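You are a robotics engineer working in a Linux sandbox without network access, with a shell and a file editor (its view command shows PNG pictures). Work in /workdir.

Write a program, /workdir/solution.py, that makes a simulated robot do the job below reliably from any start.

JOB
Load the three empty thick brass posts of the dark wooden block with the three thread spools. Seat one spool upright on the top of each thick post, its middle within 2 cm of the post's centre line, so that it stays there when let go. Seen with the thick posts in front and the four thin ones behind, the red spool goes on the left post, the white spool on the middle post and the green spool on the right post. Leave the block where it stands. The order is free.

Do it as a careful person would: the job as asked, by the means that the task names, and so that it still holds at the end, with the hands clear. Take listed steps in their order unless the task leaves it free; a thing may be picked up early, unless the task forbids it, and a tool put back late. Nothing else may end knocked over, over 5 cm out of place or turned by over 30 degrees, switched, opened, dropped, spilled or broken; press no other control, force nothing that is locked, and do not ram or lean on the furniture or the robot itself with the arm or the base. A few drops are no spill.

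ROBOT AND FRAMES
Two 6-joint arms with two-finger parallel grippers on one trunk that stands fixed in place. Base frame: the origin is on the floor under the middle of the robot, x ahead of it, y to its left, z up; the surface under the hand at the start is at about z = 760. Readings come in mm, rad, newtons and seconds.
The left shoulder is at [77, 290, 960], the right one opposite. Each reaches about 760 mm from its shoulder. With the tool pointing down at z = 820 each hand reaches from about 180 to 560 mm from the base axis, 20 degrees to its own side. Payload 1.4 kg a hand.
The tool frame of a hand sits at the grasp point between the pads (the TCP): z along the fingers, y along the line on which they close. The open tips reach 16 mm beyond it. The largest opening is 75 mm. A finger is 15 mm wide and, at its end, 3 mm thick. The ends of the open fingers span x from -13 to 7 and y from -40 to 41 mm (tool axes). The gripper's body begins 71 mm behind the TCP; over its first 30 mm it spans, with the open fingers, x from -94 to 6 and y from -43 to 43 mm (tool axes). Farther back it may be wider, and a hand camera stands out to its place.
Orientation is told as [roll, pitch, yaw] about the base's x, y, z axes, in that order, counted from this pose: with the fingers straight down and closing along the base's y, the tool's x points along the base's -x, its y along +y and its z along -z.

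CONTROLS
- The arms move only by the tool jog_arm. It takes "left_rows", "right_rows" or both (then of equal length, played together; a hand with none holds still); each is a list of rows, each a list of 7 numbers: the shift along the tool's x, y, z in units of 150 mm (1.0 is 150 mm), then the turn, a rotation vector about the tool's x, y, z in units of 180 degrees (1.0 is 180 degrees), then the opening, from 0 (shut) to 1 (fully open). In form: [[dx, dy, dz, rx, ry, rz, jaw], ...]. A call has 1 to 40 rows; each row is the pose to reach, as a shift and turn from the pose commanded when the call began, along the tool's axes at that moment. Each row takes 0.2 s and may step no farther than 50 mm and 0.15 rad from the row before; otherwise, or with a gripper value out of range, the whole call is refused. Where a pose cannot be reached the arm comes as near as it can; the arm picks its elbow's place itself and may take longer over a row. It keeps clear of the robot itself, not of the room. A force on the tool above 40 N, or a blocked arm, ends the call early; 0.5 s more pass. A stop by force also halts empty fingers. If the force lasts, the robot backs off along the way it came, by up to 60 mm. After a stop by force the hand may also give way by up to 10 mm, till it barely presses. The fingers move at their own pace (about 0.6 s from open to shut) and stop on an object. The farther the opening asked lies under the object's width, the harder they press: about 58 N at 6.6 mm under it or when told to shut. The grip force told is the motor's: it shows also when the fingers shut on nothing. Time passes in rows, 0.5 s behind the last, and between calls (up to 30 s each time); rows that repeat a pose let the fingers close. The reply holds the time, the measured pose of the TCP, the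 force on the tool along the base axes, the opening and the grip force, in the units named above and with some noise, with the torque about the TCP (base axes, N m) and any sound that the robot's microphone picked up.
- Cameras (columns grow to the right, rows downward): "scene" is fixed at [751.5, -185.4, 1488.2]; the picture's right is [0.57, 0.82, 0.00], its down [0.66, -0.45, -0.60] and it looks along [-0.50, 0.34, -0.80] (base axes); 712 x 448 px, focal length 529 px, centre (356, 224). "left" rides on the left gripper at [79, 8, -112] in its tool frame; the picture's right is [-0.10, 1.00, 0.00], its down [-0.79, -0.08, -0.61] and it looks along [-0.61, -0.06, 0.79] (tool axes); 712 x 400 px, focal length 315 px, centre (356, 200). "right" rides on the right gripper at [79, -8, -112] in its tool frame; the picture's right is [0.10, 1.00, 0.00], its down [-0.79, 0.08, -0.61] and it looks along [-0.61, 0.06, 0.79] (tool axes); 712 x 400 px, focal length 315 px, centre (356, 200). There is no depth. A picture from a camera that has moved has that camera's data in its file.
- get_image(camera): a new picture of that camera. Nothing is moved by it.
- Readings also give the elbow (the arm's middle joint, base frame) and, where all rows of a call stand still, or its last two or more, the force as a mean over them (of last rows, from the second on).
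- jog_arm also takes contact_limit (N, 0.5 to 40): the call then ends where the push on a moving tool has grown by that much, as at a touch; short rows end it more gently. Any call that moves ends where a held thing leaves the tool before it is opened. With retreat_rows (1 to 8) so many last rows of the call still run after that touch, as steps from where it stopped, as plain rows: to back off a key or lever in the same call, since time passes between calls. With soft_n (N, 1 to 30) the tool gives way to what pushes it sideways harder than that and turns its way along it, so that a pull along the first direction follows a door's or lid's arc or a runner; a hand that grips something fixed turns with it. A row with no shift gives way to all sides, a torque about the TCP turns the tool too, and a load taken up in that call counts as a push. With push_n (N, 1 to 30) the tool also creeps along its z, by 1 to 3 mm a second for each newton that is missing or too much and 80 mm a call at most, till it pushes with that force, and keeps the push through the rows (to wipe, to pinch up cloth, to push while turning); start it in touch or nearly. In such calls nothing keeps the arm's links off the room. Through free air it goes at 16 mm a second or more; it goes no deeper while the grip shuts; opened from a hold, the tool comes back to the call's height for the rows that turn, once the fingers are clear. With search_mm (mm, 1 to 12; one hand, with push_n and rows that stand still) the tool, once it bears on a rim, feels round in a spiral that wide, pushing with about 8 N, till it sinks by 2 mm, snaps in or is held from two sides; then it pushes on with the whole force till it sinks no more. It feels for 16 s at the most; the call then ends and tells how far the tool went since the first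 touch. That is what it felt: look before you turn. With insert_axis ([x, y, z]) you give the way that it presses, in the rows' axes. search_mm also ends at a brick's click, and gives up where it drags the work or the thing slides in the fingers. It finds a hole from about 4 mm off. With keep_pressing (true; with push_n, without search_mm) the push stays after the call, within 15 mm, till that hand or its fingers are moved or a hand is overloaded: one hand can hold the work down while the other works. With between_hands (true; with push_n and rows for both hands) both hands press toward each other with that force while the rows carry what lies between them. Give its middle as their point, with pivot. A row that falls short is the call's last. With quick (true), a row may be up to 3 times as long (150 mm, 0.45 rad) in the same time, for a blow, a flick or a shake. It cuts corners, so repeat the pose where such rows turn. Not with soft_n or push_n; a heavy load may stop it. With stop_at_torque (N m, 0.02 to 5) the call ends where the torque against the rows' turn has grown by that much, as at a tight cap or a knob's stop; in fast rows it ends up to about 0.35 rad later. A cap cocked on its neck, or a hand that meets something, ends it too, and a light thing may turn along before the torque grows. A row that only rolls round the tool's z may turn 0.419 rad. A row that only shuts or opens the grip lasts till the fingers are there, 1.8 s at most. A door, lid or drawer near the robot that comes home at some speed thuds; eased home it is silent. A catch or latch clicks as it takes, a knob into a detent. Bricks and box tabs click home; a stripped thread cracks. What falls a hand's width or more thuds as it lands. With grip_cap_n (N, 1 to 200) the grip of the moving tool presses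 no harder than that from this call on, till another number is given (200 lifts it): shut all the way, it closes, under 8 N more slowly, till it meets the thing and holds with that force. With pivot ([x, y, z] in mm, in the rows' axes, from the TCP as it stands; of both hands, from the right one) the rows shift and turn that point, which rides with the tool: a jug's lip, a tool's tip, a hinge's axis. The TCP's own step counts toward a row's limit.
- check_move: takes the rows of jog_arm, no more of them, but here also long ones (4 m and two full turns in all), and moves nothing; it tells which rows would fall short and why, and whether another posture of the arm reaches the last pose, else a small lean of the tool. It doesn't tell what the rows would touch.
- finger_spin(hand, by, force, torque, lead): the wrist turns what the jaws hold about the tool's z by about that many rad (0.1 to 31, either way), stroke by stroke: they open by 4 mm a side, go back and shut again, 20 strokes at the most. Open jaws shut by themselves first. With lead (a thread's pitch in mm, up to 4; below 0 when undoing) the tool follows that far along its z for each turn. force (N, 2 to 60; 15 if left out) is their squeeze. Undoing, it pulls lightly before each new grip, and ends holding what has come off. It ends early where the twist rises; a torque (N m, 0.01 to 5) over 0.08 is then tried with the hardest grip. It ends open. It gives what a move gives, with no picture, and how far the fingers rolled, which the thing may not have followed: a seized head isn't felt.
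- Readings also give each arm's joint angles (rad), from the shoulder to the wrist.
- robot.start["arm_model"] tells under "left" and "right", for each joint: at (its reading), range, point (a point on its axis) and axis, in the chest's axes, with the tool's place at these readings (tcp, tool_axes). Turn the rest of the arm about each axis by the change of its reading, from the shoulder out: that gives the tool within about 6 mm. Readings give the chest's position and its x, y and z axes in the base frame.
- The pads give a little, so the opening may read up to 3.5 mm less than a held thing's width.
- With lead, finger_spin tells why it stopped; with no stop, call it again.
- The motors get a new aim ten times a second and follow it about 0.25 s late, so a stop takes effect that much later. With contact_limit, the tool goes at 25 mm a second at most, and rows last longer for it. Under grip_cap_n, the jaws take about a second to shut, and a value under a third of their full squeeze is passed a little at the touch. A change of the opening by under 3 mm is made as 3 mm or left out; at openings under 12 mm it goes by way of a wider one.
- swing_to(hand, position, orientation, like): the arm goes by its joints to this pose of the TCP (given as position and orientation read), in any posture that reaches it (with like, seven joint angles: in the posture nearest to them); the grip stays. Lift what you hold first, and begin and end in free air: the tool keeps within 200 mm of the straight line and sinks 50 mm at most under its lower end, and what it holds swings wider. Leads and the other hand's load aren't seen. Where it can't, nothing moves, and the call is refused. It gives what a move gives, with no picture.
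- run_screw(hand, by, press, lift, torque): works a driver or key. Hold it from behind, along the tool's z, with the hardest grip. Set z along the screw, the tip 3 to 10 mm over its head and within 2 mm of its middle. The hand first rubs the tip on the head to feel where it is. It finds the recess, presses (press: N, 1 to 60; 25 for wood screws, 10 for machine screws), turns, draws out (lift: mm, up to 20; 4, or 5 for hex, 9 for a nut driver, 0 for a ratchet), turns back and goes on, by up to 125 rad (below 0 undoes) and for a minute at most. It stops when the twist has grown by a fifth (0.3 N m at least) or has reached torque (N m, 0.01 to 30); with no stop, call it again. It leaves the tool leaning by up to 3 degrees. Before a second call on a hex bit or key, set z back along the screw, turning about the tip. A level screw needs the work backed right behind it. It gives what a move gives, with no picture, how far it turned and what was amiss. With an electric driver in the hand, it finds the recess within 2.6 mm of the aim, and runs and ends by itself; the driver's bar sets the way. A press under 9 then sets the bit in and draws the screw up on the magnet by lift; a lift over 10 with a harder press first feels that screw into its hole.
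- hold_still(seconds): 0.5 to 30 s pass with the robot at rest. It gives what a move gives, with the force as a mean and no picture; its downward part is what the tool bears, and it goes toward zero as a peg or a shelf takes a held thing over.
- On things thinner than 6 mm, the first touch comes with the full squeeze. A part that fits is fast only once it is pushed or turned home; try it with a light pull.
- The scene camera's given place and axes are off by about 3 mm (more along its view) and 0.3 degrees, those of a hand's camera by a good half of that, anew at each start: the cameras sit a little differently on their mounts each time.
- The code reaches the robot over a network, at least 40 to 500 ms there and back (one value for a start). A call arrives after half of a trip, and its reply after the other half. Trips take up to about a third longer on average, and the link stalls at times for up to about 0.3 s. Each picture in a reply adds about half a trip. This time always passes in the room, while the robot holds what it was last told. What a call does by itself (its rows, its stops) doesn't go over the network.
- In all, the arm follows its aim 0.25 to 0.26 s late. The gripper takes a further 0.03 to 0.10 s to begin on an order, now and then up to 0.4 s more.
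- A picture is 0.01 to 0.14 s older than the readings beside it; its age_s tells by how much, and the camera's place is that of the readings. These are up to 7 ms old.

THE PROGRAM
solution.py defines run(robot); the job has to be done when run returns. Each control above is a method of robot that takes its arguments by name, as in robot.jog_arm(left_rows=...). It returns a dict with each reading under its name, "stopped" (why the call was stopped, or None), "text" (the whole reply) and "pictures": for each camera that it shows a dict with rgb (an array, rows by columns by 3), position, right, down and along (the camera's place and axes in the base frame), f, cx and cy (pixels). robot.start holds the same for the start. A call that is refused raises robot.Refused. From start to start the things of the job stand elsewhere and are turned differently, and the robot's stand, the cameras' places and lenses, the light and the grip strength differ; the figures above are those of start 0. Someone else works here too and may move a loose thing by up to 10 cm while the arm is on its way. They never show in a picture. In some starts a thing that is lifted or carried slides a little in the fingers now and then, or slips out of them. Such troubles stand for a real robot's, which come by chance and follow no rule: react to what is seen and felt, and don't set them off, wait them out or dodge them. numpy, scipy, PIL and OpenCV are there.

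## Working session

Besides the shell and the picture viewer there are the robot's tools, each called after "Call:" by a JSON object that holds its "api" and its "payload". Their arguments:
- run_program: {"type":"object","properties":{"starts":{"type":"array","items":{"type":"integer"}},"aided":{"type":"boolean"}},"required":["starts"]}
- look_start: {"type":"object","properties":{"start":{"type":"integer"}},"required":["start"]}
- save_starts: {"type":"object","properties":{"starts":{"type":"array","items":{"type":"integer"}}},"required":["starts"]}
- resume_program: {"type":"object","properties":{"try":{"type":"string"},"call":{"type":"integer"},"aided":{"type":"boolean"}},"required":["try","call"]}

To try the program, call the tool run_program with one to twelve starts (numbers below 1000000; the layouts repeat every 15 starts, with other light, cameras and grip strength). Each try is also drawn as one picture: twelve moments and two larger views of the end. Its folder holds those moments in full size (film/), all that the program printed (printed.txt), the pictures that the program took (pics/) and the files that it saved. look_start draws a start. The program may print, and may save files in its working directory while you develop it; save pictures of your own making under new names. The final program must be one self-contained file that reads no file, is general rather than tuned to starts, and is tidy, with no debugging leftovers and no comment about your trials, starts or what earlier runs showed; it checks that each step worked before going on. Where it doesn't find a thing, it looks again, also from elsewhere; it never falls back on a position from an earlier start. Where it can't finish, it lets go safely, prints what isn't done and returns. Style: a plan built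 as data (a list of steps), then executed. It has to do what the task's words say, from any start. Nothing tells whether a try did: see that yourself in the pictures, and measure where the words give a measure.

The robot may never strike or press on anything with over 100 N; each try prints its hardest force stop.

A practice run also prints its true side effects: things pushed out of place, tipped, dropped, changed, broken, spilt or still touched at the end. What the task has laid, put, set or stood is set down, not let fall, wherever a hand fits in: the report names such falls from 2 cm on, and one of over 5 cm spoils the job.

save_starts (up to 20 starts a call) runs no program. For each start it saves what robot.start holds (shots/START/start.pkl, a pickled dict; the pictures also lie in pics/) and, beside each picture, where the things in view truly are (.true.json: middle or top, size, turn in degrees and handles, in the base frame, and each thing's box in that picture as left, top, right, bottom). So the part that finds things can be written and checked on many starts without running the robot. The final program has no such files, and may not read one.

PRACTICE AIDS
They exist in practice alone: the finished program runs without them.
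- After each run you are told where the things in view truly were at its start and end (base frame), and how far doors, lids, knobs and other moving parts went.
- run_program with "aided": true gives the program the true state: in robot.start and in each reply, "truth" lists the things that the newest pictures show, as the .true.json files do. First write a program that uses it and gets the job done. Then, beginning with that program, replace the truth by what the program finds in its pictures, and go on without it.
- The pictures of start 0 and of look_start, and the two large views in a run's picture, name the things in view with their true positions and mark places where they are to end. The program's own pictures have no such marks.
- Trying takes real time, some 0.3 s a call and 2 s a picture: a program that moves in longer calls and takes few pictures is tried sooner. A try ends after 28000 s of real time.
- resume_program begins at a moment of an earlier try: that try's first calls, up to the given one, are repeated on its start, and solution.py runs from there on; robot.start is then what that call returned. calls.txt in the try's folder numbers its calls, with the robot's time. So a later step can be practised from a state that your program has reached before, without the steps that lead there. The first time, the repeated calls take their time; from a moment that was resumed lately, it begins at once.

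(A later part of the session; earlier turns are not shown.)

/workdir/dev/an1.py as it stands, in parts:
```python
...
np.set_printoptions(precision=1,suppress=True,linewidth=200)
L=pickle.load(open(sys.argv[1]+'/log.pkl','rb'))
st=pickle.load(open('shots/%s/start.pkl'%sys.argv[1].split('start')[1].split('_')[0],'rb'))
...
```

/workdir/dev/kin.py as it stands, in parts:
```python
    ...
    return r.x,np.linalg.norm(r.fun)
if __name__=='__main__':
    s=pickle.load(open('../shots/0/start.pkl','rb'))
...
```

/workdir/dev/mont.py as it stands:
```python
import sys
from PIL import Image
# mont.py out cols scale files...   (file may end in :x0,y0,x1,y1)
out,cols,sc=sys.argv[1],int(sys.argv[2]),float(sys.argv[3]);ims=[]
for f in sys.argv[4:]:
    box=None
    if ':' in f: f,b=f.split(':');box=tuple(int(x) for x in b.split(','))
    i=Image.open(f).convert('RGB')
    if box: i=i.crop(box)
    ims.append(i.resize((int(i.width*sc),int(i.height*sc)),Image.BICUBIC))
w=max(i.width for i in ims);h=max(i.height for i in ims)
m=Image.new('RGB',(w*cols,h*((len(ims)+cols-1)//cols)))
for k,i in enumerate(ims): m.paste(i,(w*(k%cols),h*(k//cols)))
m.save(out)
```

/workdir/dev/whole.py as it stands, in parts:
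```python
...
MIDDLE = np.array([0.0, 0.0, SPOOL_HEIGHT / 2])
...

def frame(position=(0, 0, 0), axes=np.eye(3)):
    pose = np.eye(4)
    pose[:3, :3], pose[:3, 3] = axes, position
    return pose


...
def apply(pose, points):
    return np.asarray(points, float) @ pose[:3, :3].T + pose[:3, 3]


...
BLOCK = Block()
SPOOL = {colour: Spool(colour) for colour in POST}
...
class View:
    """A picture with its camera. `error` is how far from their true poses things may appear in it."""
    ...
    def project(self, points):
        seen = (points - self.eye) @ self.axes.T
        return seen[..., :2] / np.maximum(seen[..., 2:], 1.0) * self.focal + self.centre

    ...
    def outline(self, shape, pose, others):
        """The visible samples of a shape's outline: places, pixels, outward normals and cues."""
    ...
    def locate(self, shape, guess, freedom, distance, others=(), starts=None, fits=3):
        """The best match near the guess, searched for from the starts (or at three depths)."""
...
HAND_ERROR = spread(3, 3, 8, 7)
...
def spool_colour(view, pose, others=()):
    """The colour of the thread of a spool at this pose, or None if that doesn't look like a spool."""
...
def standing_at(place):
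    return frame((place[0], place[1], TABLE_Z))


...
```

```bash
cd /workdir && cat > dev/ov.py <<'EOF'
"""ov.py run out n1 n2 ... : zoomed overlay of logged matches (n = spy call number)"""
import sys,pickle,glob,json,numpy as np,cv2
sys.path.insert(0,'dev')
from whole import *
from PIL import Image
def load(run):
    L=[e for e in pickle.load(open(run+'/log.pkl','rb')) if e['tag']!='play']
    pics={}
    for f in sorted(glob.glob(run+'/pics/*.json')):
        if 'true' in f: continue
        j=json.load(open(f)); pics[f]=j
    for e in L:
        if e['pic'] is None: continue
        c=[(np.linalg.norm(np.array(j['position'])-e['pic']['position'])+abs((j.get('age_s') or 0)-(e['pic'].get('age_s') or 0)),f) for f,j in pics.items() if not f.split('/')[-1].startswith('000')]
        e['file']=min(c)[1].replace('.json','.png')
    return L
def view_of(e,err=HAND_ERROR):
    p=dict(e['pic']); p['rgb']=np.array(Image.open(e['file']).convert('RGB'))
    v=View(p,err)
    return v,p['rgb']
def draw(img,v,items,S,box):
    x0,y0,x1,y1=box
    im=cv2.resize(img[y0:y1,x0:x1],None,fx=S,fy=S,interpolation=cv2.INTER_CUBIC)
    for shape,pose,others,col in items:
        pts,px,n,c=v.outline(shape,pose,others)
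        for p in px: cv2.circle(im,(int((p[0]+.5-x0)*S),int((p[1]+.5-y0)*S)),1,col,-1)
    return im
if __name__=='__main__':
    run,out=sys.argv[1:3]; L=load(run); tiles=[]
    for n in sys.argv[3:]:
        es=[e for e in L if e['n']==int(n) and e['pose'] is not None]
        v,img=view_of(es[0]); items=[]
        for e in es:
            sh=BLOCK if e['tag']=='seat' else SPOOL[e.get('colour') or 'white']
            items.append((sh,e['pose'],[(BLOCK if c=='block' else SPOOL[c],p) for c,p in e['others']],(0,255,255) if sh is BLOCK else (0,0,255)))
        c=v.project(apply(es[0]['pose'],MIDDLE)).astype(int); w,h=(100,90) if len(es)==1 else (130,110)
        if len(es)>1: c=c+(0,-25)
        x0=int(np.clip(c[0]-w,0,712-2*w)); y0=int(np.clip(c[1]-h,0,img.shape[0]-2*h))
        im=draw(img,v,items,300/w,(x0,y0,x0+2*w,y0+2*h)); tiles.append(cv2.resize(im,(600,524)))
    while len(tiles)%2: tiles.append(tiles[0]*0)
    Image.fromarray(np.vstack([np.hstack(tiles[i:i+2]) for i in range(0,len(tiles),2)])).save(out)
EOF
python3 dev/ov.py runs/008_start3 /tmp/a.png 8 12 14; ls runs/008_start0/pics | tail -4; python3 dev/mont.py /tmp/b.png 2 1 $(ls runs/008_start0/pics/*png | tail -2)
```

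```text
081_scene.json
081_scene.png
083_right.json
083_right.png
```

View /tmp/a.png

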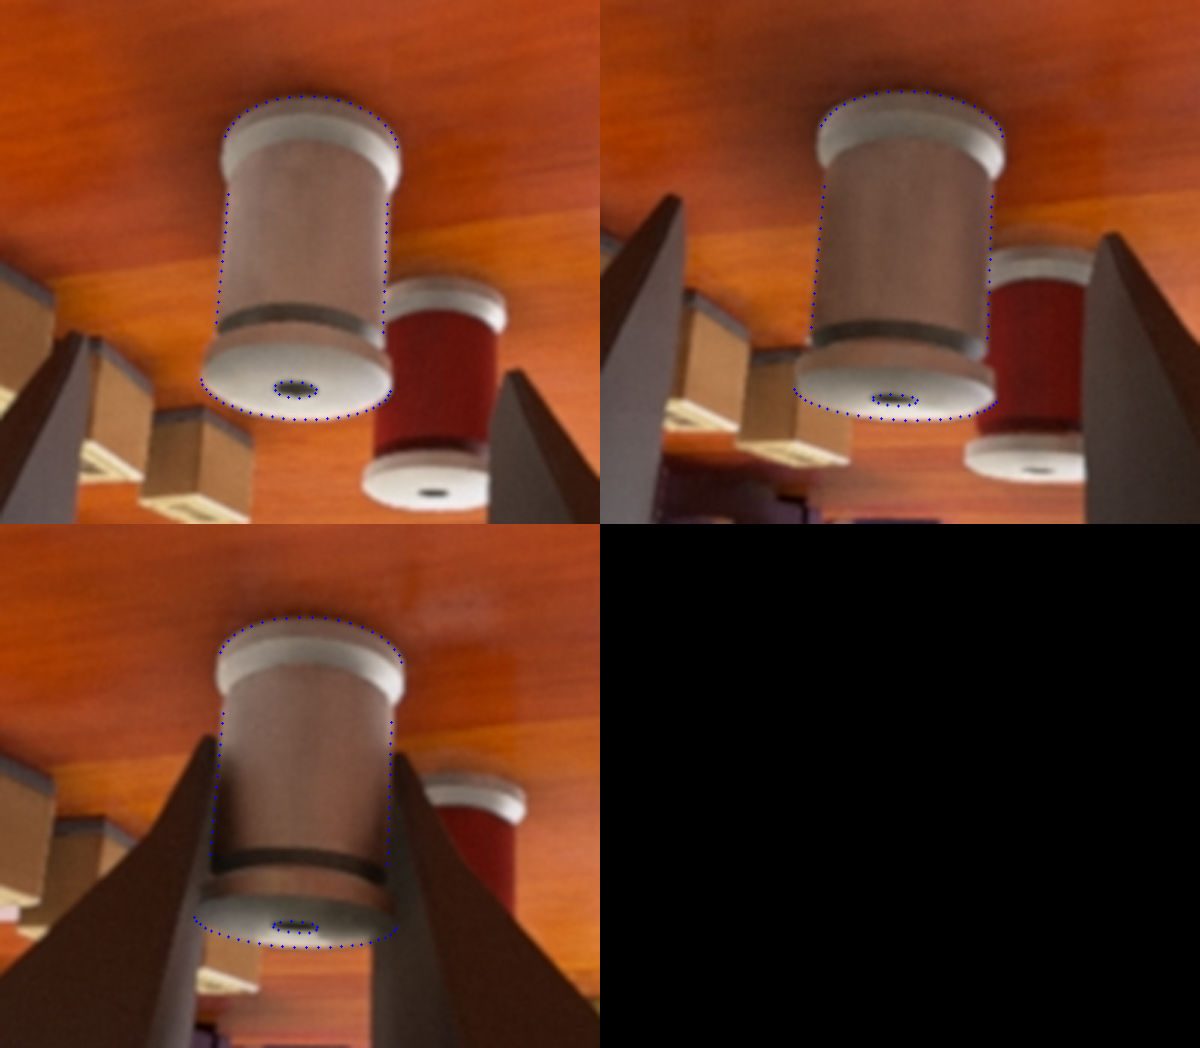

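View /tmp/b.png

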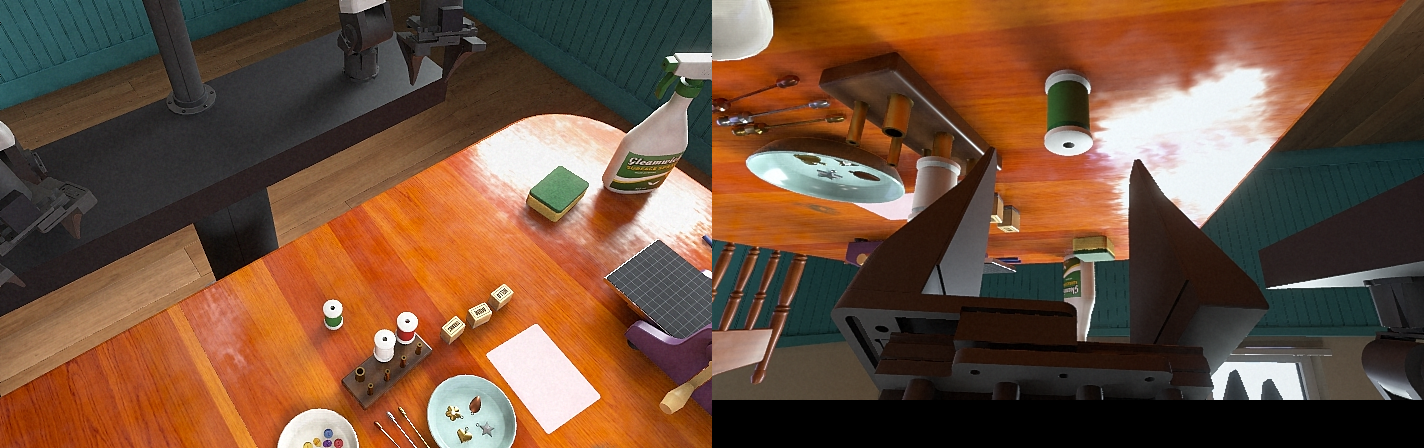

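```bash
cd /workdir && cat > /tmp/t.py <<'EOF'
import sys; sys.path.insert(0,'dev')
from whole import *
import json
from PIL import Image
np.set_printoptions(precision=2,suppress=True,linewidth=200)
f='runs/008_start0/pics/083_right'
p=json.load(open(f+'.json')); p['rgb']=np.array(Image.open(f+'.png').convert('RGB'))
v=View(p,HAND_ERROR)
m=v.locate(SPOOL['green'],standing_at((428,-6)),HAND_ERROR,20)
print(m.quality,m.pose[:3,3],m.pose[:3,2],spool_colour(v,m.pose))
print(p['rgb'][90:160:6,356])
EOF
python3 /tmp/t.py
```

```text
0.8604894743487361 [435.44   5.25 766.39] [-0.07 -0.02  1.  ] None
[[ 39  43  18]
 [ 37  41  17]
 [ 37  42  17]
 [ 38  43  17]
 [ 38  44  17]
 [ 34  42  20]
 [130 102  88]
 [160 161 160]
 [202 208 209]
 [ 46  47  43]
 [231 238 239]
 [150  85  67]]
```

```bash
cd /workdir && cat > dev/an2.py <<'EOF'
import sys,pickle,numpy as np
np.set_printoptions(precision=0,suppress=True,linewidth=200,formatter={'float':lambda x:'%5.0f'%x})
L=pickle.load(open(sys.argv[1]+'/log.pkl','rb'))
lo,hi=int(sys.argv[2]),int(sys.argv[3])
for e in L:
    if not lo<=e['n']<=hi: continue
    if e['tag']=='play' and e['a0'] is not None:
        print(e['n'],'aim',(e['a1']-e['a0'])*1e3,'moved',(e['j1']-e['j0'])*1e3,'lead',(e['a1']-e['j1'])*1e3)
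    elif e['tag']=='seat': print('   seat',np.round(e['spool'][:3,3],1).tolist())
EOF
python3 dev/an2.py runs/008_start0 17 63
```

```text
17 aim [   33   182  -419   215   227   363] moved [   31   158  -424   223   228   358] lead [    3    11    -5    -0     1     8]
   seat [-15.5, 11.9, 29.2]
19 aim [    2   108  -111    -0    13   -18] moved [    1   107  -106    -1     9    -9] lead [    4    12   -10     1     4    -1]
20 aim [   -0     7   -23    22    -0    13] moved [    1     6   -22    16     3     5] lead [    3    13   -11     7     2     7]
   seat [4.2, -1.8, 12.7]
22 aim [    2    14     0     3    -0    -0] moved [    1    11    -4     3    -1    -0] lead [    4    16    -8     6     2     7]
23 aim [   -0     4     0     3    -0    -0] moved [   -0     5     1     2    -1     0] lead [    4    15    -9     8     4     7]
   seat [1.8, -0.4, 4.8]
25 aim [   -0    11     0    -0    -0    -0] moved [    0     8    -2     3     0     1] lead [    4    18    -7     5     3     6]
   seat [0.6, 0.3, 0.8]
27 aim [    0     0     0     0     0     0] moved [    0     6    -7     8    -1    -0] lead [    3    12     0    -3     4     7]
28 aim [    4  -190   125    56    -1    -4] moved [    2  -162   113    51     0     1] lead [    5   -15    11     2     2     2]
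30 aim [ -568 -1054   623   731  -195  -427] moved [ -559 -1070   631   722  -187  -422] lead [   -3     1     3    12    -6    -3]
32 aim [  154   749   -83  -720  -377  -545] moved [  151   735   -76  -714  -374  -540] lead [    0    15    -4     1    -9    -9]
34 aim [   75   152   -46  -114    62    59] moved [   73   155   -40  -107    48    45] lead [    2    12    -9    -6     6     5]
35 aim [   -0     0   -19    18    13     8] moved [   -1     3   -18    11    12    11] lead [    3     8   -10     1     7     2]
37 aim [    3    58    35   -81    -0    -0] moved [    3    54    26   -77     2     2] lead [    3    12    -1    -2     4    -0]
38 aim [    1     0    -0   -14    -0    -0] moved [   -0     2     2   -11    -1     1] lead [    5    10    -2    -5     5    -1]
39 aim [   -0     0    -7     0    -0    11] moved [    2     1    -2    -4     3    10] lead [    2     9    -8    -0     3    -0]
41 aim [    0     0     0     0     0     0] moved [   -0     0    -0    -0    -0    -0] lead [    2     8    -7    -0     3     0]
43 aim [   -4   -92   -32   112    -5    -1] moved [   -1   -71   -28   108    -1    -1] lead [   -0   -13   -12     4    -1     1]
45 aim [  159   285  -595   270    64   142] moved [  154   252  -578   257    58   140] lead [    4    20   -28    18     5     4]
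   seat [-5.5, 22.3, 31.0]
47 aim [   39    74   -40   -83    24    22] moved [   41    76   -49   -66    27    23] lead [    2    17    -2   -10     2     2]
   seat [3.3, -2.1, 11.4]
49 aim [    0    13     0    -0     5    -0] moved [   -0    17    -3    -1     1    -1] lead [    2    13     1    -7     7     3]
50 aim [    0    -0     0    -0     6    19] moved [   -0     0     0     0     6    19] lead [    3    13     1    -7     7     4]
   seat [2.0, -0.7, 3.6]
52 aim [    0     9     0    -0    -0    -0] moved [   -0     4    -0    -5     0    -2] lead [    3    17     2    -2     7     5]
   seat [2.6, -1.3, 1.8]
54 aim [    0   -35     0    -0    -0    -0] moved [   -0    -3    -7     8     4     2] lead [    3   -15     9   -10     3     4]
55 aim [    2    -7    10    -0    -0   -16] moved [    2   -11    11    -6     2    -5] lead [    3   -11     8    -1     1    -7]
56 aim [    0    -0     8    -7    -0    16] moved [   -1    -1     3    -1    -2     2] lead [    4   -10    14    -7     3     7]
57 aim [    0    -0     8    -6    -0    -0] moved [    2     0     8    -5     1     1] lead [    3   -10    12    -8     2     6]
58 aim [    0    -0     0    -0    -0   -23] moved [    1    -2     4    -5     2   -11] lead [    2    -9     9    -3     1    -6]
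   seat [1.0, -0.1, 3.8]
60 aim [    0    28     0    -0    -0    -0] moved [   -0     4     4    -1    -1    -4] lead [    3    16     5    -2     2    -2]
   seat [-0.0, 0.3, 2.1]
62 aim [    0     0     0     0     0     0] moved [    0    -0     0    -0     0     0] lead [    2    16     5    -2     2    -2]
63 aim [  -43  -161    60    96   -24   -38] moved [  -35  -127    41    97   -10   -33] lead [   -6   -18    23    -3   -11    -8]
```

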